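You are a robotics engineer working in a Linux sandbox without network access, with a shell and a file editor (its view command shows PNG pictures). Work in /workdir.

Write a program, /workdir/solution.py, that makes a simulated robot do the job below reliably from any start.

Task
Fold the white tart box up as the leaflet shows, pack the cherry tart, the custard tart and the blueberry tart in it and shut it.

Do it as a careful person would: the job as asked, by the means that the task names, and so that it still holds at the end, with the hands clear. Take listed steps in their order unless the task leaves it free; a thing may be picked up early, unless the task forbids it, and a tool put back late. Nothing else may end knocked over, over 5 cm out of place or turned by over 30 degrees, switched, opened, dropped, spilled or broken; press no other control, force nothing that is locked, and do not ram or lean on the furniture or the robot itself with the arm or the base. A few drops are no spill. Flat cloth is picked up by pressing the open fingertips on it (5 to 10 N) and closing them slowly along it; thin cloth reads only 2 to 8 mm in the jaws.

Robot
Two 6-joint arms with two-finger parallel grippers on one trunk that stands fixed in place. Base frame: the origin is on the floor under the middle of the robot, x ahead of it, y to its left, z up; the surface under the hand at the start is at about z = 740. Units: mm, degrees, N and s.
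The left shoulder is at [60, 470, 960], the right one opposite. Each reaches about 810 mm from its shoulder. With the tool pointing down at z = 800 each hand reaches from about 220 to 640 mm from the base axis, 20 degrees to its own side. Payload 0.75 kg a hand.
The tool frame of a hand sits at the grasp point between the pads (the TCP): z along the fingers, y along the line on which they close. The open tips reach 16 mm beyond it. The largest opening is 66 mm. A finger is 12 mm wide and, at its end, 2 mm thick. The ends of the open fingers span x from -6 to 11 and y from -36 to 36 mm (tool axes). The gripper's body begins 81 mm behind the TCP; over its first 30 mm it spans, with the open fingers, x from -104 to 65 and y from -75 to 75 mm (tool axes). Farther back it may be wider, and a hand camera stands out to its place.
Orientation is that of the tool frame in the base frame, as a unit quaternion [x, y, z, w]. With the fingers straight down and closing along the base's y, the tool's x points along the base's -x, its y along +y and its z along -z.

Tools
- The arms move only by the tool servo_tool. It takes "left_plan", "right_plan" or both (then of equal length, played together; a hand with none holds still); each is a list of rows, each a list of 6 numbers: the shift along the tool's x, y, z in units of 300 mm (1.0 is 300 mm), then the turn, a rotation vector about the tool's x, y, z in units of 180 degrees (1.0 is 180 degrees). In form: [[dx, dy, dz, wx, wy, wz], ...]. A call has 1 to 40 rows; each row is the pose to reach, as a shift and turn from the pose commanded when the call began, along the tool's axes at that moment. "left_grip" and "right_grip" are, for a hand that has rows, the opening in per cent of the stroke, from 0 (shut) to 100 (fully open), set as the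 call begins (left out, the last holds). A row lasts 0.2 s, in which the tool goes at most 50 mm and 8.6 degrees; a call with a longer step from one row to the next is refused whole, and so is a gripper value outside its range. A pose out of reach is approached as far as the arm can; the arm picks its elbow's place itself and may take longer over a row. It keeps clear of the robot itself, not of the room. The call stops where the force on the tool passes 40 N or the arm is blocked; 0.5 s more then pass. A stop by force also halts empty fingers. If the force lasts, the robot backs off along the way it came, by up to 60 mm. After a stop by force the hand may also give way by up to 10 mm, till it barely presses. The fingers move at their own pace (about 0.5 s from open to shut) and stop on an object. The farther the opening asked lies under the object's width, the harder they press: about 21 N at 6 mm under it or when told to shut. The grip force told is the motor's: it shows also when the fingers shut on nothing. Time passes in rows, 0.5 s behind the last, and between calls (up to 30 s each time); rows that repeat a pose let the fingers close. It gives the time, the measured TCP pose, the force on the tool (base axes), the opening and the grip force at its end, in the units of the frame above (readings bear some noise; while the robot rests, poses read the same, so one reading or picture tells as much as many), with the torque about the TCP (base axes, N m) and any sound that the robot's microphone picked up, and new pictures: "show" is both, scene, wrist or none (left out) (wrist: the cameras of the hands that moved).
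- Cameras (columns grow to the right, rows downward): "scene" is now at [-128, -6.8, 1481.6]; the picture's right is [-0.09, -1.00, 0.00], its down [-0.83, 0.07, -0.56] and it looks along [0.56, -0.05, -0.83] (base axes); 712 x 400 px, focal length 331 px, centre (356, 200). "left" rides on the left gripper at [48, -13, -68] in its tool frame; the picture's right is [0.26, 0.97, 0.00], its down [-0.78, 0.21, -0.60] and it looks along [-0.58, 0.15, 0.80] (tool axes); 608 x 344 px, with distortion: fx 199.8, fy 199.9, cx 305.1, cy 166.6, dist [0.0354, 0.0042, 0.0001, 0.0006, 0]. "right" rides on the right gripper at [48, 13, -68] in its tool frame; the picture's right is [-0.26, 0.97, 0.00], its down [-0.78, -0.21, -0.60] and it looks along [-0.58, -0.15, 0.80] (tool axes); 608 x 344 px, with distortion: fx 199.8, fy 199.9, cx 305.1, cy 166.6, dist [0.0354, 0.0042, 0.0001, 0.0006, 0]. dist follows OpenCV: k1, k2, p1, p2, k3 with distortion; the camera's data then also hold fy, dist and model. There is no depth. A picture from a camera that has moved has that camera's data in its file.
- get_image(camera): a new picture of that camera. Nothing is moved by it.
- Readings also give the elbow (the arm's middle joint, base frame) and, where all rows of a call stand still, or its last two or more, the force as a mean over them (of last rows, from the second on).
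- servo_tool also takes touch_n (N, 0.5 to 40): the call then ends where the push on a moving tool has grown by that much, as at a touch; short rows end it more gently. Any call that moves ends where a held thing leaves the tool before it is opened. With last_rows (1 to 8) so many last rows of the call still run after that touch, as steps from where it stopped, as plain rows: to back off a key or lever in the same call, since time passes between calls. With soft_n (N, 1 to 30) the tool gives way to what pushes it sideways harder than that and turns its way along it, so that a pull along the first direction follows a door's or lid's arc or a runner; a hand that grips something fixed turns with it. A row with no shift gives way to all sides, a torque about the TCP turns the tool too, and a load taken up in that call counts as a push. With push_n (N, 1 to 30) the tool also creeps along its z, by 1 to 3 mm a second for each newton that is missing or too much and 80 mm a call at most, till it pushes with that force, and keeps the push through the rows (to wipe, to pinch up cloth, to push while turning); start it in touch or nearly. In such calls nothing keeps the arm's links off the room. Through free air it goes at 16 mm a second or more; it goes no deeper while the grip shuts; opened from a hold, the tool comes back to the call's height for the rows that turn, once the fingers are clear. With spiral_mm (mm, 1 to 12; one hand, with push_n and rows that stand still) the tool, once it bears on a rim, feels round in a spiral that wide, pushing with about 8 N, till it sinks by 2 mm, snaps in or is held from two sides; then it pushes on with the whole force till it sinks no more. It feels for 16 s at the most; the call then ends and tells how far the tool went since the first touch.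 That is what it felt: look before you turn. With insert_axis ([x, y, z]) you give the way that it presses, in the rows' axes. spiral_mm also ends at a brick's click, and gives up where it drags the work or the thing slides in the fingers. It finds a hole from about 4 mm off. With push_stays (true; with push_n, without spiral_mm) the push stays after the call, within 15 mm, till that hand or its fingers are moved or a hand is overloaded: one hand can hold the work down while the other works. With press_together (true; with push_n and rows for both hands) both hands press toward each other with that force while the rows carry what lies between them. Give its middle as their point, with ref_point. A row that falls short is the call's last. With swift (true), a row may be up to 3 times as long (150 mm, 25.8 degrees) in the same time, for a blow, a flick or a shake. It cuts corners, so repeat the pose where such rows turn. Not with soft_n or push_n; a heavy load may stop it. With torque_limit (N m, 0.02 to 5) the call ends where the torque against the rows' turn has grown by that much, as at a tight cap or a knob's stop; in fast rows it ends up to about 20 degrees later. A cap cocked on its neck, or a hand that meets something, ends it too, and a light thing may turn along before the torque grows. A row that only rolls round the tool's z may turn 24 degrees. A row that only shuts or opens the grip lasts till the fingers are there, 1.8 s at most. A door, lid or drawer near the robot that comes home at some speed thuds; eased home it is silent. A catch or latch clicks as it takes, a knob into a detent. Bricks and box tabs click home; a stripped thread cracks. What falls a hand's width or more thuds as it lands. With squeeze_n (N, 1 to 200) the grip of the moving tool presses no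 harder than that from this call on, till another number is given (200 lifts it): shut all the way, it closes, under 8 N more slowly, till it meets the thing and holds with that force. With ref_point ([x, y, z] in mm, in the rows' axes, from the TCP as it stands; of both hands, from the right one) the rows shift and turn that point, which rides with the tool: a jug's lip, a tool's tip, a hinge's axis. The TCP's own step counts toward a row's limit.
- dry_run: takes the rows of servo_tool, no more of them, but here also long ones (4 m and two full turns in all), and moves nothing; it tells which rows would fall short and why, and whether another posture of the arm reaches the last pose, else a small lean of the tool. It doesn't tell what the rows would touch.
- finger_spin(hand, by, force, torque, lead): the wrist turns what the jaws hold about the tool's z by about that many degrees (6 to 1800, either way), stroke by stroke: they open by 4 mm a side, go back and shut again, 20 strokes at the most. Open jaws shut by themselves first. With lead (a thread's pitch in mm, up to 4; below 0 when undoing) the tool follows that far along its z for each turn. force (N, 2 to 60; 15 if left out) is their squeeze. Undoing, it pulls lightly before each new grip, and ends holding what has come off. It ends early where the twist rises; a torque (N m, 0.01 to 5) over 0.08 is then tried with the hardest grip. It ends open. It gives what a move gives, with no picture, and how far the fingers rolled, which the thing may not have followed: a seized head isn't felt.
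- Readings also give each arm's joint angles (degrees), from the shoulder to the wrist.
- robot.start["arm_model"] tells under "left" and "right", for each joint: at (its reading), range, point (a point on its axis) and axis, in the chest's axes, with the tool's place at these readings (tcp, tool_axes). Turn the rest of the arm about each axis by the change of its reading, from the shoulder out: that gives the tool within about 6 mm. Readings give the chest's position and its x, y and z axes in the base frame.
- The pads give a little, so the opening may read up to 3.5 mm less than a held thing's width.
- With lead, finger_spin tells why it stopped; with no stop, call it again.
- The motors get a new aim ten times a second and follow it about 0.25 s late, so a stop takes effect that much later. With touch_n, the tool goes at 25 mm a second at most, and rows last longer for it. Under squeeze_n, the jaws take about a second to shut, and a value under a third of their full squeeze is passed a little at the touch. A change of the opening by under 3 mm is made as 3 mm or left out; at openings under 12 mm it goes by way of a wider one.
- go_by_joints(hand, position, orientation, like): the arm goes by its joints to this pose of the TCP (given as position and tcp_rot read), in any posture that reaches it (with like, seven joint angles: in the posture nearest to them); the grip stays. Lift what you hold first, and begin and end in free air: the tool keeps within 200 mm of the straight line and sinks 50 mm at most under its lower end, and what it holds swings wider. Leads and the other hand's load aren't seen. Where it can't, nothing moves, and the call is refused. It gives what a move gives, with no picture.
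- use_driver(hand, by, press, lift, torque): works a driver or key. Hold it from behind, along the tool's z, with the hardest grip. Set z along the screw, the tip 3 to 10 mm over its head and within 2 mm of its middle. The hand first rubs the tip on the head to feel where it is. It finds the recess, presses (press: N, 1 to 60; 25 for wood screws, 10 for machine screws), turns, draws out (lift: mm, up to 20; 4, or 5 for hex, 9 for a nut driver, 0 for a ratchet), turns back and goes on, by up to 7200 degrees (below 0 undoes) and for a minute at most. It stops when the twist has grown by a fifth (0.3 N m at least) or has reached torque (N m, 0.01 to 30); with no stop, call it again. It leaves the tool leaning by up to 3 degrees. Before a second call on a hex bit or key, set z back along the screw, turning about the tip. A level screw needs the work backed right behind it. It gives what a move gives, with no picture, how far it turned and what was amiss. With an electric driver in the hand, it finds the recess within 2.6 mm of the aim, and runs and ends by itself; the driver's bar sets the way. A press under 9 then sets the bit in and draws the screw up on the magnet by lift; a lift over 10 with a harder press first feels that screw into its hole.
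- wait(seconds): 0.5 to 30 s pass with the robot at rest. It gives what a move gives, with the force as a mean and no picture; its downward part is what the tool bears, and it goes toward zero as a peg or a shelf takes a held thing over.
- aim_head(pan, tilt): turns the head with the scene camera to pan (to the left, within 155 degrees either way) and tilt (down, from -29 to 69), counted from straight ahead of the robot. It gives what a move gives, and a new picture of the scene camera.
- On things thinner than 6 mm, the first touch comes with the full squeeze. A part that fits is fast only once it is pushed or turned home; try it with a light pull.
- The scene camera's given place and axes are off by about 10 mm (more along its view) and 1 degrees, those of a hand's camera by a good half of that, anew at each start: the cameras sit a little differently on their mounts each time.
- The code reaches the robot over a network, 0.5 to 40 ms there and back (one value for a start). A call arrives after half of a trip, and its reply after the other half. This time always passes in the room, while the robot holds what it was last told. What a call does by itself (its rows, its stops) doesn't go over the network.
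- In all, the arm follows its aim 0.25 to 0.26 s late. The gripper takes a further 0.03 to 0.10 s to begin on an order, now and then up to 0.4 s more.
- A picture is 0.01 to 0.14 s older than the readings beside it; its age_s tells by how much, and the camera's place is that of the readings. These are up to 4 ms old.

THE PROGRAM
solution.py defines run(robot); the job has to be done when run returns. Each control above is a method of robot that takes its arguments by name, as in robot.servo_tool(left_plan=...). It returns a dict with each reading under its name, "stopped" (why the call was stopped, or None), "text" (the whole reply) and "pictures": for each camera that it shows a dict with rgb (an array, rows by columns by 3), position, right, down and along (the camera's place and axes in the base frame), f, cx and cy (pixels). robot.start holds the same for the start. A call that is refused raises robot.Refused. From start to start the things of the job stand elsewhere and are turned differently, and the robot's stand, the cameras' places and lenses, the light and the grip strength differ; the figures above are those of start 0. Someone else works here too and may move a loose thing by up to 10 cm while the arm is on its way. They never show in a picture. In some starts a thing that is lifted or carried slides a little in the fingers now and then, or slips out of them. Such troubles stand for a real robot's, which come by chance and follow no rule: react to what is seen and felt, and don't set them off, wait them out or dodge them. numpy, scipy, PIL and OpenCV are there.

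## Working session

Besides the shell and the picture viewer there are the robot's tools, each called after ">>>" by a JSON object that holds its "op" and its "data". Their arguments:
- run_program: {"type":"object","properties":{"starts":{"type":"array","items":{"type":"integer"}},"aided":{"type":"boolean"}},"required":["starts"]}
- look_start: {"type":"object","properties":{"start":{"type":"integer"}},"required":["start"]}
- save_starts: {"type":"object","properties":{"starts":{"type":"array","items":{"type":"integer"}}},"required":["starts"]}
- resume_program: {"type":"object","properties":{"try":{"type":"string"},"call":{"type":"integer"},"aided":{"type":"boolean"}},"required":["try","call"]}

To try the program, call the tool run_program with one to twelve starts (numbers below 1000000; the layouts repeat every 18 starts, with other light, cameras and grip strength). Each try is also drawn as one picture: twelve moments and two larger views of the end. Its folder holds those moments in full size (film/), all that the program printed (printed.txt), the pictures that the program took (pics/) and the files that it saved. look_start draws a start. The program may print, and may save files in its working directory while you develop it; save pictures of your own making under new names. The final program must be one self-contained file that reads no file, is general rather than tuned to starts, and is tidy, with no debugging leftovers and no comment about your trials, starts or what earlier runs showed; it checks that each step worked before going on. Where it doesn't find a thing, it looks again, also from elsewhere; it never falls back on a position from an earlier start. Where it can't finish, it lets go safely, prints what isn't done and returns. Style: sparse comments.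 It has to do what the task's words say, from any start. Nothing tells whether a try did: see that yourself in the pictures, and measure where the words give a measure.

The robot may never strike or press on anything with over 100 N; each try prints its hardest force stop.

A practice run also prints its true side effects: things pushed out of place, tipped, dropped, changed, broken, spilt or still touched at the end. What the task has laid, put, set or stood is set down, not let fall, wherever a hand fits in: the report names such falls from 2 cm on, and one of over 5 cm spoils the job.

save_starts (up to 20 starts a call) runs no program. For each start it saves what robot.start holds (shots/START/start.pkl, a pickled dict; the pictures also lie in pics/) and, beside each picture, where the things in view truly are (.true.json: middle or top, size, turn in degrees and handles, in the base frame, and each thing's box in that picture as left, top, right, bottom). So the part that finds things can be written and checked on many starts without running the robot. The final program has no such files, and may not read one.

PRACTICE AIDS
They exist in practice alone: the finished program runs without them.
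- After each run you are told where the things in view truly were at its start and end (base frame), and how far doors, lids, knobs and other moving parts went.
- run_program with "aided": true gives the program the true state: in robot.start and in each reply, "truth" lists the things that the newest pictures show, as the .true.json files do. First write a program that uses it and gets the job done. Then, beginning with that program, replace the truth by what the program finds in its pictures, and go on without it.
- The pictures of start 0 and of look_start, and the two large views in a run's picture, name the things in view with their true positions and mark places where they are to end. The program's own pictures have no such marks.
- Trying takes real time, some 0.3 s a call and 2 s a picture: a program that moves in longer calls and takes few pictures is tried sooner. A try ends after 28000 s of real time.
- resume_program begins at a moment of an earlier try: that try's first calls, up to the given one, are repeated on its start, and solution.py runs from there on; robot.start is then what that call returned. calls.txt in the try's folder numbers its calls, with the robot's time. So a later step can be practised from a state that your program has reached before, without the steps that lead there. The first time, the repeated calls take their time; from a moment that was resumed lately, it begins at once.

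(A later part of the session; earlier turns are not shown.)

View /workdir/work/a.png

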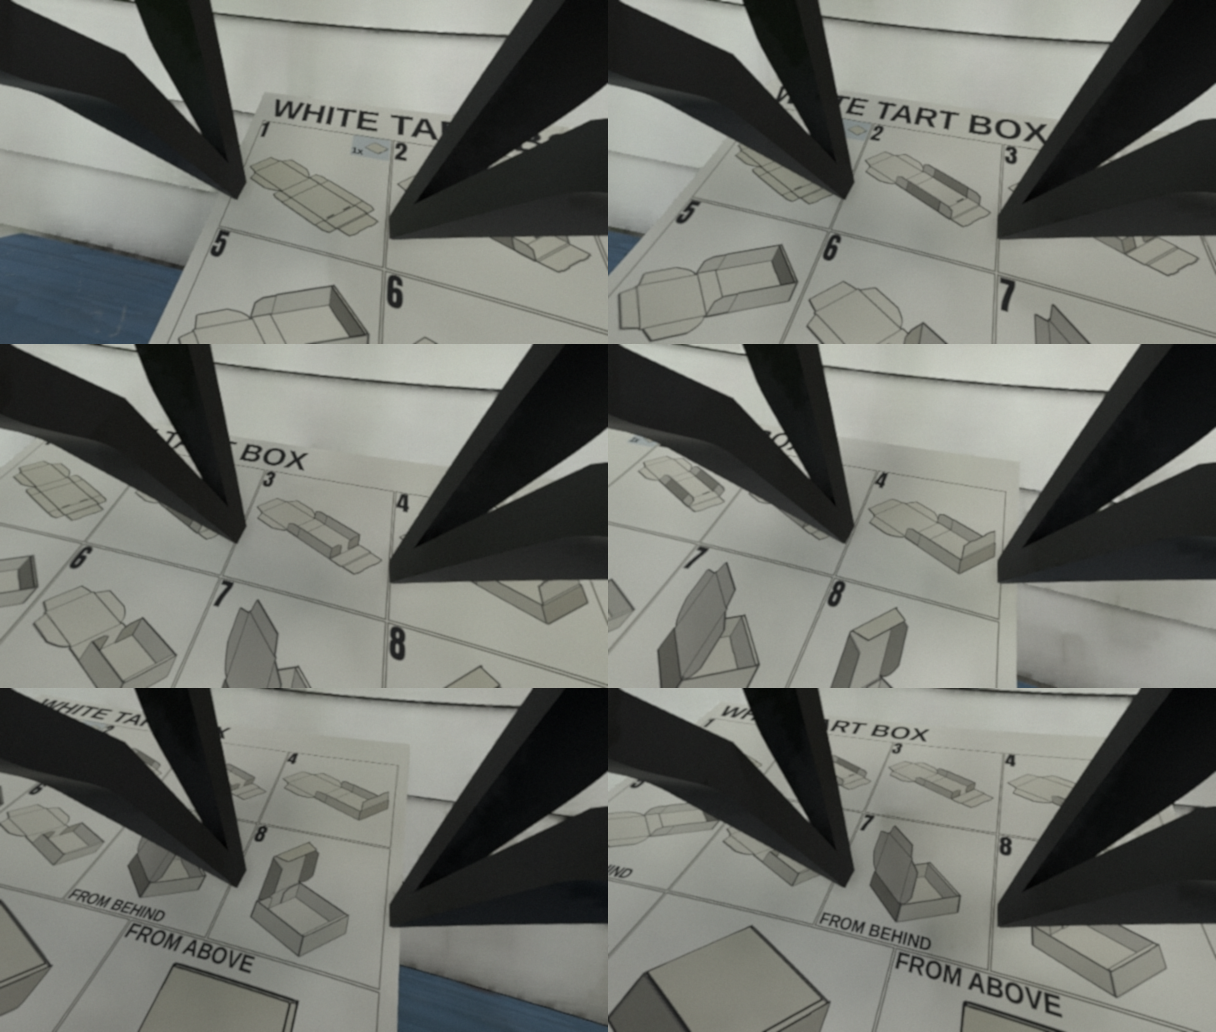

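View /workdir/work/b.png

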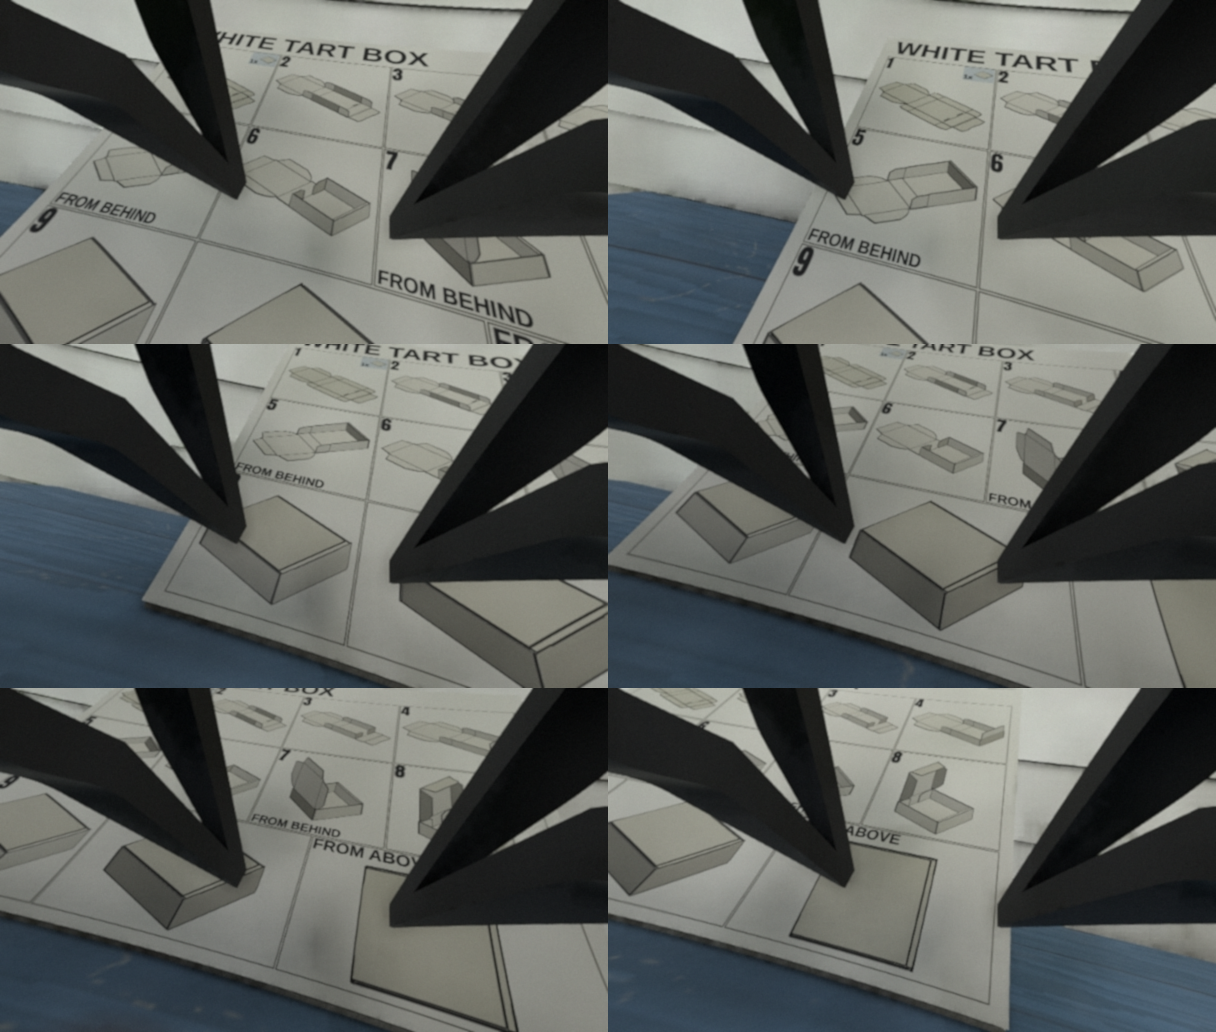

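View /workdir/work/c.png

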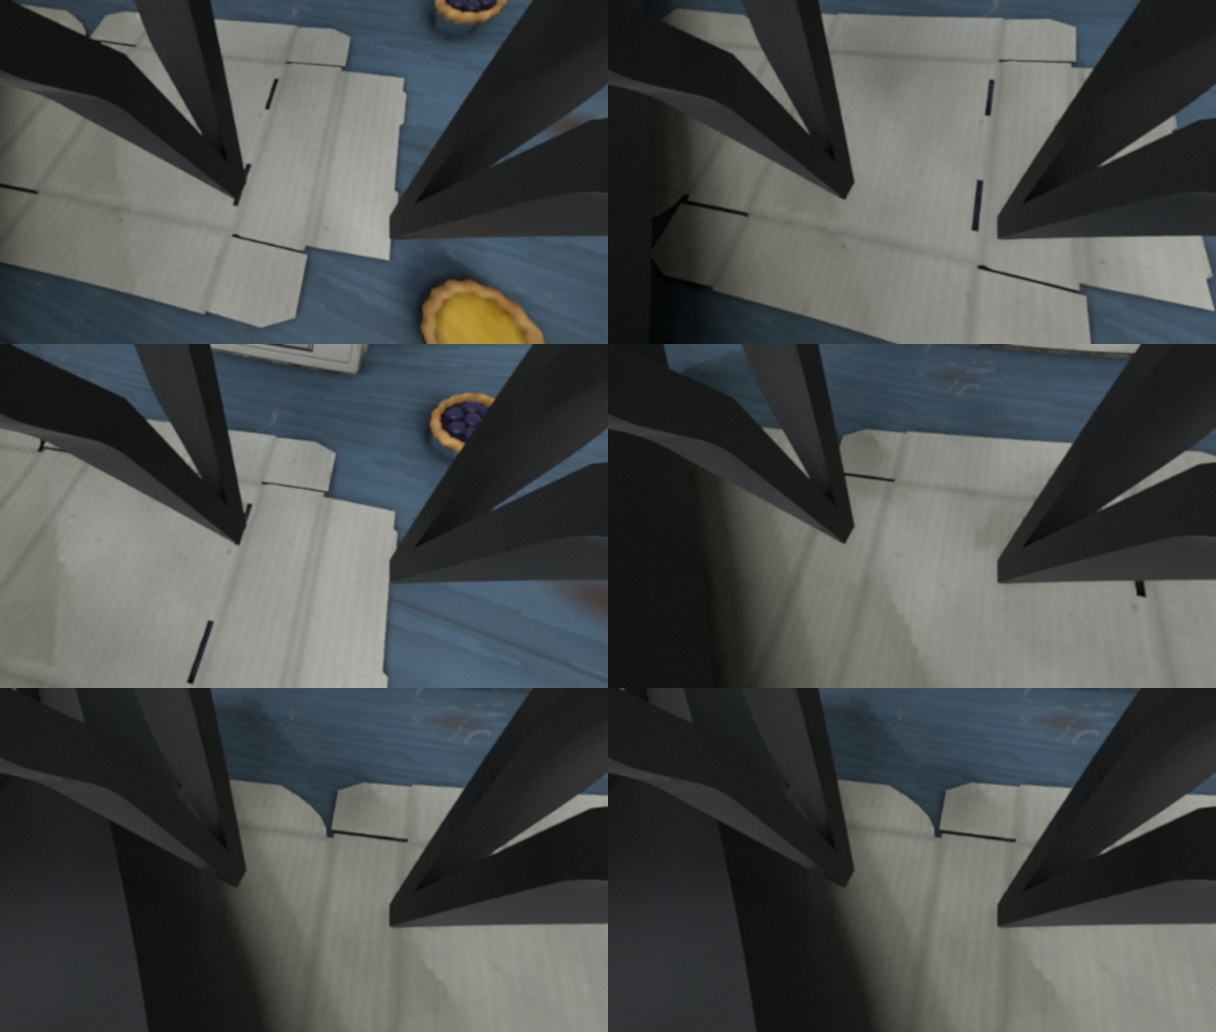

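```bash
cd /workdir
pip list 2>/dev/null | head -40
cat > work/kin.py <<'E'
import numpy as np, pickle
from scipy.spatial.transform import Rotation as Rot
np.set_printoptions(precision=2, suppress=True, linewidth=200)
for i in (0,1,5):
  s=pickle.load(open(f'shots/{i}/start.pkl','rb'))
  for h in ('left','right'):
    m=s['arm_model'][h]
    P=np.array(m['point']);A=np.array(m['axis']);q=np.radians(m['at']);T=np.array(m['tcp']);X=np.array(m['tool_axes'])
    for j in range(6,-1,-1):
        if j==2: continue
        R=Rot.from_rotvec(-A[j]*q[j]).as_matrix()
        P[j+1:]=(P[j+1:]-P[j])@R.T+P[j]; A[j+1:]=A[j+1:]@R.T; T=R@(T-P[j])+P[j]; X=X@R.T
    print(i,h,P.tolist() and P.round(1).tolist(),'\n',A.round(3).tolist(),'\n',T,X.round(3).tolist())
E
python3 work/kin.py
python3 - <<'E'
import pickle,numpy as np,cv2
s=pickle.load(open('/workdir/shots/10/start.pkl','rb'));c=s['pictures']['scene']
cv2.imwrite('/workdir/work/a.png',cv2.resize(c['rgb'][:,:,::-1],None,fx=2,fy=2,interpolation=cv2.INTER_CUBIC))
for i in range(18):
    s=pickle.load(open(f'/workdir/shots/{i}/start.pkl','rb'));print(i,s['pictures']['scene']['position'],s['pictures']['scene']['f'],s['pictures']['left']['f'],s['pictures']['left']['dist'],s['pictures']['scene'].get('dist'))
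E
```

```text
0 left [[60.0, 470.0, -48.1], [60.0, 470.0, 0.0], [60.0, 470.0, 0.0], [119.6, 470.0, 300.0], [119.6, 470.0, 500.0], [119.6, 470.0, 600.0], [119.6, 470.0, 704.8]] 
 [[0.0, 0.0, -1.0], [0.0, 1.0, 0.0], [0.0, 0.0, 0.0], [0.0, 1.0, 0.0], [0.0, 0.0, -1.0], [0.0, 1.0, 0.0], [0.0, 0.0, -1.0]] 
 [119.57 470.02 799.74] [[1.0, -0.001, 0.001], [0.001, 1.0, 0.0], [-0.001, -0.0, 1.0]]
0 right [[60.0, -470.0, -48.0], [60.0, -470.0, 0.0], [60.0, -470.0, 0.0], [119.6, -470.0, 300.0], [119.5, -470.0, 500.0], [119.6, -470.0, 600.0], [119.6, -470.0, 704.7]] 
 [[0.0, 0.0, 1.0], [0.0, 1.0, 0.0], [0.0, 0.0, 0.0], [0.0, 1.0, -0.0], [0.0, -0.0, 1.0], [-0.0, 1.0, -0.0], [0.0, 0.0, 1.0]] 
 [ 119.48 -470.04  799.75] [[1.0, 0.001, 0.001], [-0.001, 1.0, 0.0], [-0.001, 0.0, 1.0]]
1 left [[60.0, 470.0, -48.1], [60.0, 470.0, 0.0], [60.0, 470.0, 0.0], [119.6, 470.0, 300.0], [119.5, 470.0, 499.9], [119.5, 470.0, 600.0], [119.5, 470.0, 704.7]] 
 [[0.0, 0.0, -1.0], [0.0, 1.0, 0.0], [0.0, 0.0, 0.0], [0.0, 1.0, 0.0], [0.0, 0.0, -1.0], [0.0, 1.0, 0.0], [0.0, 0.0, -1.0]] 
 [119.44 469.98 799.7 ] [[1.0, -0.001, 0.001], [0.001, 1.0, -0.0], [-0.001, -0.0, 1.0]]
1 right [[60.0, -470.0, -48.0], [60.0, -470.0, 0.0], [60.0, -470.0, 0.0], [119.5, -470.0, 300.0], [119.6, -470.0, 500.1], [119.5, -470.0, 600.1], [119.5, -470.0, 704.8]] 
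 [[0.0, 0.0, 1.0], [-0.0, 1.0, 0.0], [0.0, 0.0, 0.0], [-0.0, 1.0, -0.0], [-0.0, -0.0, 1.0], [0.0, 1.0, 0.0], [-0.0, -0.0, 1.0]] 
 [ 119.41 -470.03  799.84] [[1.0, 0.001, 0.001], [-0.001, 1.0, -0.0], [-0.001, -0.0, 1.0]]
5 left [[60.0, 470.0, -48.0], [60.0, 470.0, 0.0], [60.0, 470.0, 0.0], [119.5, 469.9, 300.0], [119.6, 470.0, 500.1], [119.6, 470.0, 600.1], [119.6, 470.0, 704.8]] 
 [[0.0, 0.0, -1.0], [0.0, 1.0, 0.0], [0.0, 0.0, 0.0], [0.0, 1.0, 0.0], [-0.0, 0.0, -1.0], [0.0, 1.0, 0.0], [0.0, 0.0, -1.0]] 
 [119.49 469.98 799.84] [[1.0, -0.001, 0.001], [0.001, 1.0, -0.0], [-0.001, -0.0, 1.0]]
5 right [[60.0, -470.0, -48.1], [60.0, -470.0, 0.0], [60.0, -470.0, 0.0], [119.5, -470.0, 300.0], [119.5, -470.0, 500.0], [119.5, -470.0, 600.0], [119.6, -470.1, 704.8]] 
 [[0.0, 0.0, 1.0], [-0.0, 1.0, 0.0], [0.0, 0.0, 0.0], [-0.0, 1.0, -0.0], [0.0, -0.0, 1.0], [-0.0, 1.0, 0.0], [-0.0, -0.0, 1.0]] 
 [ 119.4  -470.02  799.82] [[1.0, 0.001, 0.001], [-0.001, 1.0, 0.0], [-0.001, -0.0, 1.0]]
0 [-128.    -6.8 1481.6] 331.0 199.8 [0.0354 0.0042 0.0001 0.0006 0.    ] None
1 [-127.2  -31.7 1489.5] 268.6 199.8 [0.0354 0.0042 0.0001 0.0006 0.    ] None
2 [-128.7  -24.8 1484.8] 294.1 199.8 [0.0354 0.0042 0.0001 0.0006 0.    ] None
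3 [-117.8  -28.  1500.8] 324.1 199.8 [0.0354 0.0042 0.0001 0.0006 0.    ] None
4 [-124.4   -4.4 1485.5] 282.5 199.8 [0.0354 0.0042 0.0001 0.0006 0.    ] None
5 [-137.7   35.9 1480.3] 319.2 199.8 [0.0354 0.0042 0.0001 0.0006 0.    ] None
6 [-118.    21.8 1497.9] 257.2 199.8 [0.0354 0.0042 0.0001 0.0006 0.    ] None
7 [-115.5   18.9 1491.3] 283.9 199.8 [0.0354 0.0042 0.0001 0.0006 0.    ] None
8 [-120.5  -23.2 1494.5] 327.1 199.8 [0.0354 0.0042 0.0001 0.0006 0.    ] None
9 [-130.9   16.1 1480.1] 306.2 199.8 [0.0354 0.0042 0.0001 0.0006 0.    ] None
10 [-112.   -15.  1505.7] 268.3 199.8 [0.0354 0.0042 0.0001 0.0006 0.    ] None
11 [-125.4   33.3 1492.4] 252.2 199.8 [0.0354 0.0042 0.0001 0.0006 0.    ] None
12 [-128.3  -33.7 1489. ] 244.9 199.8 [0.0354 0.0042 0.0001 0.0006 0.    ] None
13 [-125.6  -16.2 1485.9] 275.8 199.8 [0.0354 0.0042 0.0001 0.0006 0.    ] None
14 [-112.5   11.9 1504.1] 272.2 199.8 [0.0354 0.0042 0.0001 0.0006 0.    ] None
15 [-134.7    7.  1475.1] 271.7 199.8 [0.0354 0.0042 0.0001 0.0006 0.    ] None
16 [-119.5   27.5 1497.9] 314.8 199.8 [0.0354 0.0042 0.0001 0.0006 0.    ] None
17 [-132.5   36.7 1485.9] 324.5 199.8 [0.0354 0.0042 0.0001 0.0006 0.    ] None
```

```bash
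cd /workdir; cat > work/lib0.py <<'E'
import numpy as np, cv2, pickle
from scipy.spatial.transform import Rotation as Rot
np.set_printoptions(precision=1, suppress=True, linewidth=200)
SIGN={'left':-1,'right':1}
QMIN=np.radians([-175,-104,2,-175,-105,-175]); QMAX=np.radians([175,70,178,175,126,175])
def unit(v):
    v=np.asarray(v,float); return v/np.linalg.norm(v)
def rx(a): c,s=np.cos(a),np.sin(a); return np.array([[1,0,0],[0,c,-s],[0,s,c]])
def ry(a): c,s=np.cos(a),np.sin(a); return np.array([[c,0,s],[0,1,0],[-s,0,c]])
def rz(a): c,s=np.cos(a),np.sin(a); return np.array([[c,-s,0],[s,c,0],[0,0,1]])
def pose(R,p):
    T=np.eye(4); T[:3,:3]=R; T[:3,3]=p; return T
def inv(T): return pose(T[:3,:3].T,-T[:3,:3].T@T[:3,3])
def tf(T,P): return np.asarray(P,float)@T[:3,:3].T+T[:3,3]
def frame(z, y):
    z=unit(z); y=np.array(y,float); y=unit(y-z*(y@z))
    return np.c_[np.cross(y,z),y,z]
def shoulder(h): return np.array([60,-470.*SIGN[h],960])
def fk(h,q,full=False):
    s=SIGN[h]; p0=shoulder(h)
    R1=rz(s*q[0]); R2=R1@ry(q[1]); p1=p0+R2@[59.55,0,300]
    R3=R2@ry(q[2]); p2=p1+R3[:,2]*300
    R4=R3@rz(s*q[3]); R5=R4@ry(q[4]); R6=R5@rz(s*q[5])
    T=pose(R6,p2+R6[:,2]*199.8)
    if full: return T,np.array([p0,p0,p1,p2,p2,p2]),np.array([[0,0,s],R1[:,1],R2[:,1],s*R3[:,2],R4[:,1],s*R5[:,2]])
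    return T
def ik(h,T,flip=1):
    s=SIGN[h]; w=T[:3,3]-T[:3,2]*199.8-shoulder(h)
    a=np.arctan2(w[1],w[0]); r=np.hypot(w[0],w[1]); d=np.hypot(r,w[2]); L=np.hypot(59.55,300); o=np.arctan2(59.55,300)
    c=(d*d-L*L-9e4)/(2*L*300)
    if abs(c)>1: return None
    e=np.arccos(c); b=np.arctan2(r,w[2])-np.arctan2(300*np.sin(e),L+300*c)
    q2=b-o; q3=e+o
    M=(rz(a)@ry(q2+q3)).T@T[:3,:3]
    q5=flip*np.arccos(np.clip(M[2,2],-1,1)); q4=np.arctan2(flip*M[1,2],flip*M[0,2]); q6=np.arctan2(flip*M[2,1],-flip*M[2,0])
    return np.array([s*a,q2,q3,s*q4,q5,s*q6])
def margin(h,T,flip=1):
    q=ik(h,T,flip)
    return -99 if q is None else np.degrees(min((q-QMIN).min(),(QMAX-q).min()))
def joints(r,h): return np.radians(np.delete(r[h+'_joint angles'],2))
def tcp(r,h): return pose(Rot.from_quat(r[h+'_tcp_rot']).as_matrix(),r[h+'_position'])
def notes(r): return [l for l in r['text'].split('\n') if not l.startswith(('clock','left_','right_','chest','head','left joints','right joints'))]
class Bot:
    def __init__(s, robot):
        s.r=robot; s.last=robot.start; s.log=[robot.start]
        s.cmd={h:tcp(s.last,h) for h in SIGN}
    def go(s,h,T,step=40,astep=8,grip=None,hold=0,**kw):
        D=inv(s.cmd[h])@T
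        rv=Rot.from_matrix(D[:3,:3]).as_rotvec(); d=D[:3,3]
        n=int(max(1,np.ceil(np.linalg.norm(d)/step),np.ceil(np.degrees(np.linalg.norm(rv))/astep)))
        rows=[list(d*k/n/300)+list(rv*k/n/np.pi) for k in range(1,n+1)]
        rows+=[rows[-1]]*hold
        a={h+'_plan':rows}
        if grip is not None: a[h+'_grip']=grip
        s.last=s.r.servo_tool(**a,**kw); s.last['cmd']={**s.cmd,h:T}; s.log.append(s.last)
        s.cmd[h]=T
        if s.last['stopped'] or 'out of reach' in s.last['text']: print('STOPPED',s.last['stopped'],notes(s.last)); s.cmd[h]=tcp(s.last,h)
        return s.last
E
cat work/lib0.py > solution.py; cat >> solution.py <<'E'

def run(robot):
    b=Bot(robot)
    rng=np.random.default_rng(0)
    for h in SIGN:
        print(fk(h,joints(b.last,h))-tcp(b.last,h),np.degrees(ik(h,tcp(b.last,h))-joints(b.last,h)))
    c=np.array([397,5,740.])
    for h in ('left','right'):
        home=b.cmd[h]; n=0
        while n<14:
            p=c+[rng.uniform(-100,100),rng.uniform(-200,280),rng.uniform(50,170)]
            d=unit((p-shoulder(h))*[1,1,0]); t=rng.uniform(0,1.0); az=rng.uniform(-.7,.7)
            z=rz(az)@d*np.sin(t)-np.array([0,0,np.cos(t)])
            T=pose(frame(z,[0,1,0])@rz(rng.uniform(-3.1,3.1)),p)
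            cam=tf(T,[48,0,-68]); look=T[:3,:3]@[-.58,0,.8]; look=look+T[:3,:3]@[.8,0,.58]*.3
            if look[2]>-.5: continue
            g=cam-look*(cam[2]-740)/look[2]
            if abs(g[0]-c[0])>70 or not -120<g[1]<250: continue
            q0=joints(b.last,h); q=ik(h,T)
            if margin(h,T)<6 or q[4]<.4 or abs(q-q0).max()>1.8 or cam[0]<280: continue
            r=b.go(h,T,show='wrist' if n else 'both',hold=1); n+=1
            print(h,np.degrees(joints(r,h)),np.degrees(joints(r,h)-q),tcp(r,h)[:3,3]-p,r[h+'_force'])
        b.go(h,pose(home[:3,:3],[330,-400*SIGN[h],1000]))
    pickle.dump(b.log,open('log.pkl','wb'))
E
```

```text
(no output)
```

>>> {"op": "run_program", "data": {"starts": [8], "aided": true}}

```text
start 8: the program ran to its end; ended at 76 s after 30 calls; force stops 0; side effects: none; picture: runs/005_start8/film.png
truly, at the start (base frame, mm): white tart box middle [397.0, 5.0, 741.0], turned -4.0 degrees; cherry tart middle [278.0, -252.0, 751.0], turned 103.0 degrees; white tart box inside top [397.0, 6.0, 743.0], turned -4.0 degrees; custard tart middle [487.0, -296.0, 751.0], turned 114.0 degrees; blueberry tart middle [589.0, -265.0, 751.0], turned 117.0 degrees; white tart box left side middle [286.0, 12.0, 741.0], turned to -0.0 degrees (shut 90.0, open 0.0); white tart box left back ear middle [294.0, 127.0, 741.0], turned to 0.0 degrees (shut 90.0, open 0.0); white tart box left front ear middle [279.0, -103.0, 741.0], turned to -0.0 degrees (shut 90.0, open 0.0); white tart box back wall middle [404.0, 120.0, 741.0], turned to -0.0 degrees (shut 90.0, open 0.0); white tart box inner wall middle [385.0, -170.0, 741.0], turned to -0.0 degrees (shut 90.0, open 0.0); white tart box front wall middle [389.0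, -111.0, 741.0], turned to -0.0 degrees (shut 90.0, open 0.0); white tart box wall top middle [387.0, -141.0, 741.0], turned to -0.0 degrees (shut 90.0, open 0.0); white tart box left lid wing middle [312.0, 240.0, 741.0], turned to 0.0 degrees (shut 90.0, open 0.0); white tart box right side middle [507.0, -3.0, 741.0], turned to -0.0 degrees (shut 90.0, open 0.0); white tart box lid middle [411.0, 230.0, 741.0], turned to 0.0 degrees (shut 90.0, open 0.0); white tart box right back ear middle [514.0, 112.0, 741.0], turned to 0.0 degrees (shut 90.0, open 0.0)
truly, at the end (base frame, mm): white tart box middle [397.0, 5.0, 741.0], turned -4.0 degrees; cherry tart middle [278.0, -252.0, 751.0], turned 103.0 degrees; white tart box inside top [397.0, 6.0, 743.0], turned -4.0 degrees; custard tart middle [487.0, -296.0, 751.0], turned 114.0 degrees; blueberry tart middle [589.0, -265.0, 751.0], turned 117.0 degrees; white tart box lid flap middle [418.0, 336.0, 741.0], turned to 0.0 degrees (shut 90.0, open 0.0); white tart box left lid wing middle [312.0, 240.0, 741.0], turned to 0.0 degrees (shut 90.0, open 0.0); white tart box lid middle [411.0, 230.0, 741.0], turned to 0.0 degrees (shut 90.0, open 0.0); white tart box inner wall middle [385.0, -170.0, 741.0], turned to -0.0 degrees (shut 90.0, open 0.0); white tart box right lid wing middle [512.0, 227.0, 741.0], turned to 0.0 degrees (shut 90.0, open 0.0); white tart box wall top middle [387.0, -141.0, 741.0], turned to -0.0 degrees (shut 90.0, open 0.0); white tart box left back ear middle [294.0, 127.0, 741.0], turned to 0.0 degrees (shut 90.0, open 0.0); white tart box back wall middle [404.0, 120.0, 741.0], turned to -0.0 degrees (shut 90.0, open 0.0); white tart box front wall middle [389.0, -111.0, 741.0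], turned to -0.0 degrees (shut 90.0, open 0.0); white tart box left front ear middle [279.0, -103.0, 741.0], turned to -0.0 degrees (shut 90.0, open 0.0); white tart box right front ear middle [499.0, -118.0, 741.0], turned to -0.0 degrees (shut 90.0, open 0.0)
truly, parts that move: white tart box left side turns from 90 (shut) to 0 (open) degrees: -0 at the start, -0 to -0 on the way, -0 at the end; white tart box left back ear turns from 90 (shut) to 0 (open) degrees: 0 at the start, 0 to 0 on the way, 0 at the end; white tart box left front ear turns from 90 (shut) to 0 (open) degrees: -0 at the start, -0 to -0 on the way, -0 at the end; white tart box back wall turns from 90 (shut) to 0 (open) degrees: -0 at the start, -0 to -0 on the way, -0 at the end; white tart box inner wall turns from 90 (shut) to 0 (open) degrees: -0 at the start, -0 to -0 on the way, -0 at the end; white tart box front wall turns from 90 (shut) to 0 (open) degrees: -0 at the start, -0 to -0 on the way, -0 at the end; white tart box wall top turns from 90 (shut) to 0 (open) degrees: -0 at the start, -0 to -0 on the way, -0 at the end; white tart box left lid wing turns from 90 (shut) to 0 (open) degrees: 0 at the start, 0 to 0 on the way, 0 at the end
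.1  76.5 128.4] [-0.  -0.3  0.3  0.3  0.1 -0.3] [-1.4 -0.2  2.2] [-4.2, 4.9, 0.2]
left [ 32.2  15.1 119.5  29.8  23.8 126. ] [-0.   0.8 -0.6  0.9  0.7 -0.7] [-0.7 -2.2 -3.1] [2.6, -1.5, -1.3]
left [ 44.5  13.  117.5  43.6  26.8 141.9] [-0.2  0.6  0.2  0.4  0.2 -0.7] [-1.6  2.3 -6.3] [0.5, -0.3, -1.5]
left [ 39.2  25.5 102.9   0.5  46.7 148.5] [ 0.1 -0.7  0.4  0.9 -0.3 -0.3] [-2.  -1.7  3.5] [-2.7, 2.1, 0.1]
left [ 45.    3.5 124.5  15.8  32.  110.6] [-0.5  0.5 -0.2  0.7  0.4 -0.9] [ 1.4  1.2 -1.4] [2.3, -1.5, -0.3]
left [ 51.2  34.4  84.2  17.7  29.4 104.3] [ 0.2 -0.4  0.8  0.1 -0.7  0.2] [-2.2  0.4  0.6] [-2.4, 2.2, 0.0]
left [ 40.6  21.1 105.1   5.2  44.7  10.7] [-0.   1.  -0.3  0.6  0.2 -0.1] [-0.9 -0.7 -5.7] [2.5, -2.4, -1.9]
left [ 36.5  27.2 106.3  88.7  28.1  74.7] [-0.2 -0.2 -0.3  0.2  0.6 -0.7] [ 1.  -1.2  4.6] [1.1, -0.7, 0.8]
left [ 51.3  34.7  89.   14.4  38.  117.9] [-0.  -1.1  1.3  0.6 -0.8 -0.7] [-1.5  2.1  3.4] [-2.9, 2.4, 0.8]
right [ 49.6  58.8  31.3   9.7  75.6 -35.3] [ 0.1  0.4 -0.6 -0.8  0.8  0.2] [-0.  -1.8 -2.3] [-3.1, -4.6, 0.4]
right [ 58.9  33.4  84.5   9.4  43.9 -43.4] [-0.   1.8 -0.5 -0.8  0.5  0.3] [  0.5  -2.7 -15.6] [2.0, 3.5, -1.3]
right [ 51.6  33.1  89.   21.2  37.2 -80.1] [-0.1  1.1 -0.3 -1.4  0.   0.7] [ 2.6 -3.3 -9.7] [2.4, 1.8, -1.7]
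right [45.  31.4 97.1 26.2 37.9 10.9] [ 0.   1.5 -0.4 -1.   0.1  0.3] [ -0.1  -3.  -11.2] [3.1, 1.6, -2.2]
right [ 48.4  52.7  46.9   6.5  71.6 -59.7] [-0.1  0.3 -0.3 -0.7  0.3  0.3] [ 2.2 -1.9 -1.6] [-4.4, -3.8, -0.3]
right [ 46.7  38.9  71.8  -1.   70.  -73.4] [ 0.1  1.3  0.3 -0.6 -0.2  0.2] [ -1.6  -3.6 -13. ] [2.7, 3.1, -0.7]
right [61.4 49.6 41.  -0.8 88.8  2.2] [-0.  -0.   0.6 -0.6 -0.3 -0.4] [ 1.5 -2.  -2.9] [-2.9, -5.5, -1.8]
right [ 47.7  57.2  29.1  -0.7  93.9 -22.7] [-0.2  0.9 -1.7 -0.7  1.   0.1] [ 3.8 -1.7 -0.4] [-4.3, -4.8, -0.5]
right [ 65.7  45.7  78.3 -35.8  36.9 -40.1] [-0.1  1.8 -0.7 -0.7  0.9  0.1] [  2.3  -4.8 -14.1] [1.6, 3.6, 0.4]
right [57.3 43.2 59.1 -0.8 79.8 -1.5] [ 0.1  2.  -0.3 -0.9  0.5 -0. ] [  0.3  -3.5 -17.2] [0.3, 0.4, -1.6]
right [ 44.6  39.9  64.4  -1.1  67.1 -86.5] [ 0.   1.3  0.  -0.8  0.2  0.3] [ -0.1  -3.2 -13. ] [3.9, 2.5, -0.4]
right [ 59.1  62.4  43.2 -10.3  47.8   5.9] [-0.1 -0.   0.8 -0.2 -0.2 -0.3] [-0.4 -3.2 -4.2] [-3.0, -5.0, 0.9]
right [ 31.9  24.5 111.   48.3  32.1  91.5] [-0.1  1.3 -0.7 -0.5  0.3 -0.1] [ 0.9 -0.8 -7.9] [3.3, 1.9, -1.4]
right [47.8 36.3 82.5 -0.2 59.1 21.1] [-0.  -0.1  0.2 -0.5  0.2  0.4] [ 0.5 -2.4 -0.2] [-2.9, -2.6, 0.5]
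```

```bash
cd /workdir; ls runs/005_start8; head -20 runs/005_start8/printed.txt; python3 -c "
import cv2,numpy as np,pickle
L=pickle.load(open('runs/005_start8/log.pkl','rb'))
ims=[]
for i,r in enumerate(L[1:]):
    for c,p in r.get('pictures',{}).items():
        if c!='scene':
            im=cv2.resize(p['rgb'][:,:,::-1],None,fx=.5,fy=.5,interpolation=cv2.INTER_AREA); cv2.putText(im,f'{i+1}{c[0]}',(5,20),0,.6,(0,0,255),2); ims.append(im)
print(len(ims))
cv2.imwrite('work/a.png',np.vstack([np.hstack(ims[j*4:j*4+4]) for j in range(7)]))
print(L[1].keys()); print(L[1]['truth'] if not isinstance(L[1]['truth'],list) else L[1]['truth'][:2])
" | cut -c1-900
```

```text
calls.txt
film
film.png
log.pkl
pics
printed.txt
solution.py
[[ 0.   0.  -0.   0.1]
 [ 0.  -0.   0.   0.4]
 [ 0.   0.   0.  -0.2]
 [ 0.   0.   0.   0. ]] [ 0.   0.  -0.1  0.  -0.   0.1]
[[ 0.  -0.  -0.  -0.2]
 [ 0.  -0.  -0.  -0.2]
 [ 0.  -0.   0.  -0.2]
 [ 0.   0.   0.   0. ]] [ 0. -0. -0.  0. -0.  0.]
left [57.9 45.4 70.  -2.3 57.5  6.4] [-0.  -0.5 -0.6 -0.2  1.  -0.1] [ 1.5 -0.8  7.6] [-0.3, 0.9, 1.3]
left [ 36.5   6.3 117.   -2.8  36.8 100.2] [-0.1  0.6 -0.3  1.2  0.1 -0.9] [-0.1 -1.6 -2.8] [2.3, -2.5, -1.0]
left [ 51.4  24.8  91.   22.   36.5 125.7] [-0.4 -0.5  0.4  0.6  0.4 -1.2] [0.3 3.4 2.3] [-3.6, 1.5, 0.2]
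left [51.1 37.7 96.6 67.4 28.8 32.8] [ 0.1 -0.6  0.1 -0.1 -0.2 -0. ] [ 0.1 -1.   4.8] [-1.4, 0.3, 0.9]
left [ 34.2  11.9 107.9  15.4  44.1  62. ] [ 0.2  0.6  0.2  0.8 -0.5 -0.2] [-1.6 -2.5 -4.7] [2.1, -2.3, -1.4]
left [ 50.3  52.5  44.1  -2.1  76.5 128.4] [-0.  -0.3  0.3  0.3  0.1 -0.3] [-1.4 -0.2  2.2] [-4.2, 4.9, 0.2]
left [ 32.2  15.1 119.5  29.8  23.8 126. ] [-0.   0.8 -0.6  0.9  0.7 -0.7] [-0.7 -2.2 -3.1] [2.6, -1.5, -1.3]
left [ 44.5  13.  117.5  43.6  26.8 141.9] [-0.2  0.6  0.2  0.4  0.2 -0.7] [-1.6  2.3 -6.3] [0.5, -0.3, -1.5]
left [ 39.2  25.5 102.9   0.5  46.7 148.5] [ 0.1 -0.7  0.4  0.9 -0.3 -0.3] [-2.  -1.7  3.5] [-2.7, 2.1, 0.1]
left [ 45.    3.5 124.5  15.8  32.  110.6] [-0.5  0.5 -0.2  0.7  0.4 -0.9] [ 1.4  1.2 -1.4] [2.3, -1.5, -0.3]
left [ 51.2  34.4  84.2  17.7  29.4 104.3] [ 0.2 -0.4  0.8  0.1 -0.7  0.2] [-2.2  0.4  0.6] [-2.4, 2.2, 0.0]
left [ 40.6  21.1 105.1   5.2  44.7  10.7] [-0.   1.  -0.3  0.6  0.2 -0.1] [-0.9 -0.7 -5.7] [2.5, -2.4, -1.9]
28
dict_keys(['stopped', 'text', 'clock', 'left_position', 'left_tcp_rot', 'left_force', 'left_wrist_torque', 'left_gripper_width', 'left_finger_force', 'left_joint angles', 'left_elbow', 'right_position', 'right_tcp_rot', 'right_force', 'right_wrist_torque', 'right_gripper_width', 'right_finger_force', 'right_joint angles', 'right_elbow', "left joints allow a turn about the tool's z of", 'chest position', 'chest axes', 'head pan, tilt', 'truth', 'pictures', 'cmd'])
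[{'name': 'white tart box', 'centre': [397.0, 5.0, 741.0], 'size': [168.0, 178.0, 3.0], 'yaw': -4.0, 'tilt': 0, 'foot_top_z': [740.0, 743.0]}, {'name': 'cherry tart', 'centre': [278.0, -252.0, 751.0], 'size': [53.0, 53.0, 22.0], 'yaw': 103.0, 'tilt': 0, 'foot_top_z': [740.0, 763.0]}]
```

View /workdir/work/a.png

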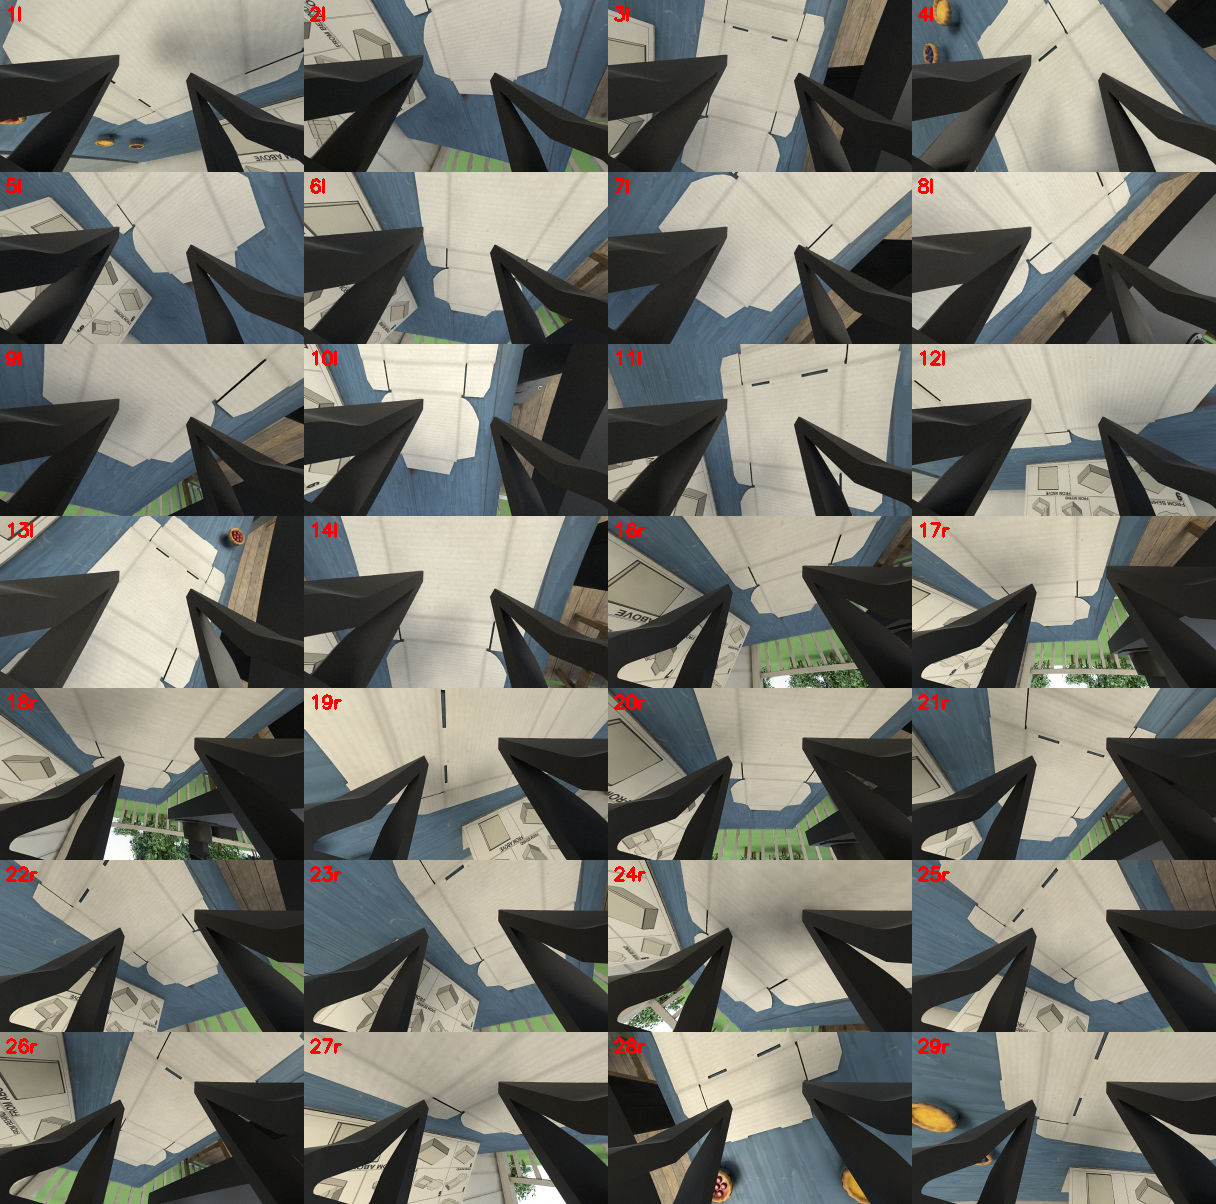

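```bash
cd /workdir; cat > work/vis0.py <<'E'
from lib0 import *
from scipy.optimize import least_squares
from scipy.ndimage import map_coordinates
HALF=[(200,0),(200,26),(203,28),(203,54),(200,56),(200,81),(144,81),(144,125),(125,136),(86,137),(-86,137),(-125,136),(-144,125),(-144,83),(-149,80),(-160,98),(-190,118),(-200,121),(-295,121),(-306,80),(-312,76),(-353,76),(-353,0)]
def outline(half=None):
    half=np.array(HALF if half is None else half,float)
    return np.vstack([half[1:-1],(half*[1,-1])[-2:0:-1]])
def campose(p): 
    u,_,vt=np.linalg.svd(np.c_[p['right'],p['down'],p['along']]); return pose(u@vt,p['position'])
def proj(p,C,P):
    Q=tf(inv(C),P); z=np.maximum(Q[...,2],1e-3); x,y=Q[...,0]/z,Q[...,1]/z
    if 'dist' in p:
        k1,k2,p1,p2,k3=p['dist']; r2=np.minimum(x*x+y*y,25); d=1+r2*(k1+r2*(k2+r2*k3))
        x,y=x*d+2*p1*x*y+p2*(r2+2*x*x),y*d+p1*(r2+2*y*y)+2*p2*x*y
    return np.stack([p['f']*x+p['cx'],p.get('fy',p['f'])*y+p['cy']],-1)-0.5
def samples(poly,ds=4,z=2.5):
    P=[];D=[]
    for a,b in zip(poly,np.roll(poly,-1,0)):
        L=np.linalg.norm(b-a); n=int(L/ds)
        for t in (np.arange(n)+.5)/max(n,1): P.append([*(a+(b-a)*t),z]); D.append([*((b-a)/L),0])
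    return np.array(P),np.array(D)
def delta(x): return pose(Rot.from_rotvec(x[3:6]).as_matrix(),x[:3])
def fit(p,C,B,fmask,reach=(25,15,8,4,3,2)):
    rgb=cv2.GaussianBlur(p['rgb'].astype(np.float32),(0,0),.7)
    ch=rgb[...,0]
    blue=(rgb[...,2]-rgb[...,0])/(rgb.sum(2)+10)
    P,D=samples(outline()); P=tf(B,P); D=D@B[:3,:3].T; N=np.cross(D,[0,0,1])
    H,W=ch.shape; C0=C
    for R in reach:
        u=proj(p,C,P); t=proj(p,C,P+D*.5)-u; t/=np.linalg.norm(t,axis=1)[:,None]+1e-9; n=t[:,::-1]*[1,-1]
        n*=np.sign(((proj(p,C,P+N*.5)-u)*n).sum(1))[:,None]
        s=np.arange(-R-2,R+2.01,.5); g=u[:,None]+n[:,None]*s[None,:,None]
        get=lambda im,o=1:map_coordinates(im,[g[...,1],g[...,0]],order=o,mode='constant',cval=0)
        v=get(ch); bl=get(blue); ok=get((~fmask).astype(np.float32))>.99
        gr=(v[:,2:-6]-v[:,6:-2])*(ok[:,:-8]&ok[:,8:]&(bl[:,8:]>.06)&(bl[:,:-8]<.06))
        k=gr.argmax(1); i=np.arange(len(k)); good=(gr[i,k]>12)&(k>0)&(k<gr.shape[1]-1)&(tf(inv(C),P)[:,2]>20)
        k=np.clip(k,1,gr.shape[1]-2); a,b,c=gr[i,k-1],gr[i,k],gr[i,k+1]
        off=s[4:-4][k]+.25*(a-c)/np.minimum(a-2*b+c,-1e-6)
        q=(u+n*off[:,None])[good]; nn=n[good]; PP=P[good]
        if good.sum()<10: return C,0,9
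        f=lambda x:np.r_[((proj(p,C@delta(x),PP)-q)*nn).sum(1),(inv(C0)@C@delta(x))[:3,3]*.05]
        x=least_squares(f,np.zeros(6),loss='cauchy',f_scale=max(.5,R/5),x_scale=[1,1,1,.005,.005,.005]).x
        e=f(x)[:-3]; C=C@delta(x)
    return C,good.sum(),np.median(abs(e))
def rectify(p,C,B,fmask,sc=2.5,z=2.5):
    X,Y=np.meshgrid(np.arange(-370,220,1/sc),np.arange(150,-150,-1/sc))
    P=tf(B,np.dstack([X,Y,X*0+z])); u=proj(p,C,P).astype(np.float32)
    im=cv2.remap(p['rgb'],u[...,0],u[...,1],cv2.INTER_CUBIC).astype(np.float32)
    m=cv2.remap((~fmask).astype(np.float32),u[...,0],u[...,1],cv2.INTER_LINEAR)>.99
    Q=tf(inv(C),P); m&=Q[...,2]>20
    d=np.linalg.norm(Q,axis=2); w=m*((C[2,3]-742)/d/d/d*1e4)**3
    return im,w
E
cat > work/t1.py <<'E'
import sys; sys.path.insert(0,'work')
from vis0 import *
L=pickle.load(open('runs/005_start8/log.pkl','rb'))
a=np.arctan2(-170-336,385-418); B=pose(rz(a),[397,5.1,740])
fm={}
for h in SIGN:
    ims=np.array([r['pictures'][h]['rgb'].max(2) for r in L[1:] if h in r.get('pictures',{})])
    m=np.percentile(ims,85,axis=0)<85
    fm[h]=cv2.dilate(m.astype(np.uint8),np.ones((7,7)))>0
acc=0;W=0;out=[]
for i,r in enumerate(L[1:],1):
    for h in SIGN:
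        if h not in r.get('pictures',{}): continue
        p=r['pictures'][h]; C0=campose(p)
        C,n,e=fit(p,C0,B,fm[h])
        T=tcp(r,h); Tt=C@inv(C0)@T; E=inv(T)@Tt
        print(i,h[0],n,round(e,2),'dp base',Tt[:3,3]-T[:3,3],'rot base',np.degrees(Rot.from_matrix(Tt[:3,:3]@T[:3,:3].T).as_rotvec()),'tool',E[:3,3],np.degrees(Rot.from_matrix(E[:3,:3]).as_rotvec()))
        out.append((i,h,C,n,e))
        if e<.6 and n>60:
            im,w=rectify(p,C,B,fm[h]); acc=acc+im*w[...,None]; W=W+w
pickle.dump(out,open('work/fit5.pkl','wb'))
im=(acc/(W[...,None]+1e-20)).clip(0,255).astype(np.uint8)[:,:,::-1].copy()
cv2.imwrite('work/rect.png',im)
cv2.polylines(im,[np.round(((outline()*[1,-1]+[370,150])*2.5)*16).astype(np.int32)],True,(0,0,255),1,cv2.LINE_AA,4)
cv2.imwrite('work/a.png',im)
E
python3 work/t1.py
```

```text
1 l 104 0.27 dp base [ 6.8  1.9 -1.6] rot base [ 1.5 -1.8 -4.3] tool [-2.4  6.5  2. ] [-1.8 -0.   4.6]
2 l 91 0.31 dp base [ 26.5 -14.3  -7.3] rot base [ 6.9  4.6 -5.1] tool [ -0.2 -25.8  17.1] [-7.4 -1.9  5.9]
3 l 108 0.35 dp base [ 2.  -1.6 -5.9] rot base [ 3.1 -1.9 -3.9] tool [-1.8 -1.1  6.1] [-0.5 -2.5  4.7]
4 l 70 0.12 dp base [-5.5 -3.8 -6.4] rot base [ 1.9 -2.2 -3.6] tool [3.2 4.4 7.5] [-2.  -0.7  4.1]
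5 l 93 0.13 dp base [ -6.7   2.  -14. ] rot base [ 2.4 -4.5 -2.9] tool [ 3.  10.1 11.5] [ 0.5 -3.7  4.5]
6 l 154 0.39 dp base [-2.2 -4.9  0.2] rot base [ 3.1 -3.9 -1.2] tool [ 5.3  1.1 -0.1] [ 3.1 -3.7  1.8]
7 l 76 0.21 dp base [  2.5   0.4 -10.6] rot base [ 2.3  0.6 -4.5] tool [-4.  -2.2  9.9] [-1.5 -2.2  4.4]
8 l 105 0.29 dp base [  6.1 -10.4  -1.8] rot base [ 4.7  0.5 -5.7] tool [9.2 1.1 8. ] [ 0.1 -5.4  5. ]
9 l 79 0.32 dp base [24.1 -1.4 -9.5] rot base [ 2.7  6.8 -3.7] tool [  8.7 -21.8  11.1] [-5.8 -4.7  3.5]
10 l 112 0.23 dp base [ 2.2  2.9 -8.7] rot base [ 2.4 -2.5 -4.8] tool [-6.   0.4  7.3] [ 0.2 -1.7  5.7]
11 l 131 0.32 dp base [-3.2  0.5 -5. ] rot base [ 2.2 -2.8 -2.8] tool [-0.8  5.   3.2] [ 0.2 -1.5  4.3]
12 l 79 0.17 dp base [-12.2  12.9  -8.3] rot base [ 0.1 -5.9 -7.3] tool [17.6  6.8  5.2] [-1.6 -4.4  8.1]
13 l 164 0.29 dp base [-10.   -0.4  -7.9] rot base [ 1.7 -1.9 -3.6] tool [-9.   8.5  2.9] [-1.3 -1.2  4. ]
14 l 85 0.25 dp base [ 1.7  6.5 -6. ] rot base [ 1.4 -1.9 -3.7] tool [-8.3  0.6  3.5] [ 0.2 -1.2  4.3]
16 r 139 0.32 dp base [ 5.4 -0.1  0.3] rot base [-0.1  1.3  0.7] tool [-0.6 -5.4 -0.1] [-1.4  0.3 -0.3]
17 r 160 0.31 dp base [ 14.1 -10.3   2.7] rot base [-0.1  3.4 -2. ] tool [ 10.6 -13.2  -5. ] [-2.6 -0.   3. ]
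18 r 143 0.19 dp base [6.5 9.6 0.1] rot base [ 0.1  1.1 -1.7] tool [-4.8 -9.6  4.4] [-0.2 -0.1  2. ]
19 r 90 0.2 dp base [10.  -5.9 -2.1] rot base [-0.3  2.5 -1.4] tool [-8.  -8.7 -0.3] [-0.2  1.8  2.2]
20 r 152 0.24 dp base [ 4.3  7.9 -0.6] rot base [ 0.1  1.3 -0.5] tool [-6.1 -6.2  2.2] [-1.1 -0.4  0.8]
21 r 175 0.26 dp base [ 4.6  3.2 -3.1] rot base [ 0.8  2.3 -1.3] tool [-0.5 -5.6  3. ] [-1.7 -1.9  1.3]
22 r 178 0.32 dp base [ 4.3 -7.6 -7.2] rot base [-0.4  1.   1. ] tool [ 4.4 -7.4  7.2] [-0.7  0.9 -1. ]
23 r 150 0.29 dp base [ 6.1 -0.3 -1.7] rot base [-0.1  1.6  0.7] tool [-1.8 -5.8  1.8] [-1.4  0.6 -0.8]
24 r 110 0.33 dp base [ 7.5  3.8 -4.5] rot base [-1.1  0.6 -3. ] tool [ 1.  -4.7  8.2] [-1.6  1.8  2.2]
25 r 159 0.32 dp base [ 5.9 -4.3 -5.3] rot base [-0.6  1.3  0.3] tool [ 0.4 -7.2  5.4] [-0.8  1.2 -0.3]
26 r 159 0.21 dp base [ 3.   6.8 -2.9] rot base [ 0.6  2.1 -0.9] tool [-3.1 -6.2  3.8] [-1.2 -1.7  1.1]
27 r 96 0.22 dp base [ -0.7 -15.8   0.2] rot base [-1.1  0.8 -1.2] tool [12.4 -8.  -5.5] [0.4 1.5 0.9]
28 r 87 0.23 dp base [-4.1 -1.1  1.8] rot base [ 0.9  1.  -0.9] tool [-0.5 -3.9 -2.4] [0.5 0.8 1.3]
29 r 99 0.19 dp base [ 3.4 -4.8  1.3] rot base [-0.7  2.4 -1.4] tool [-1.  -5.8 -1.4] [-0.4  2.5  1.4]
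```

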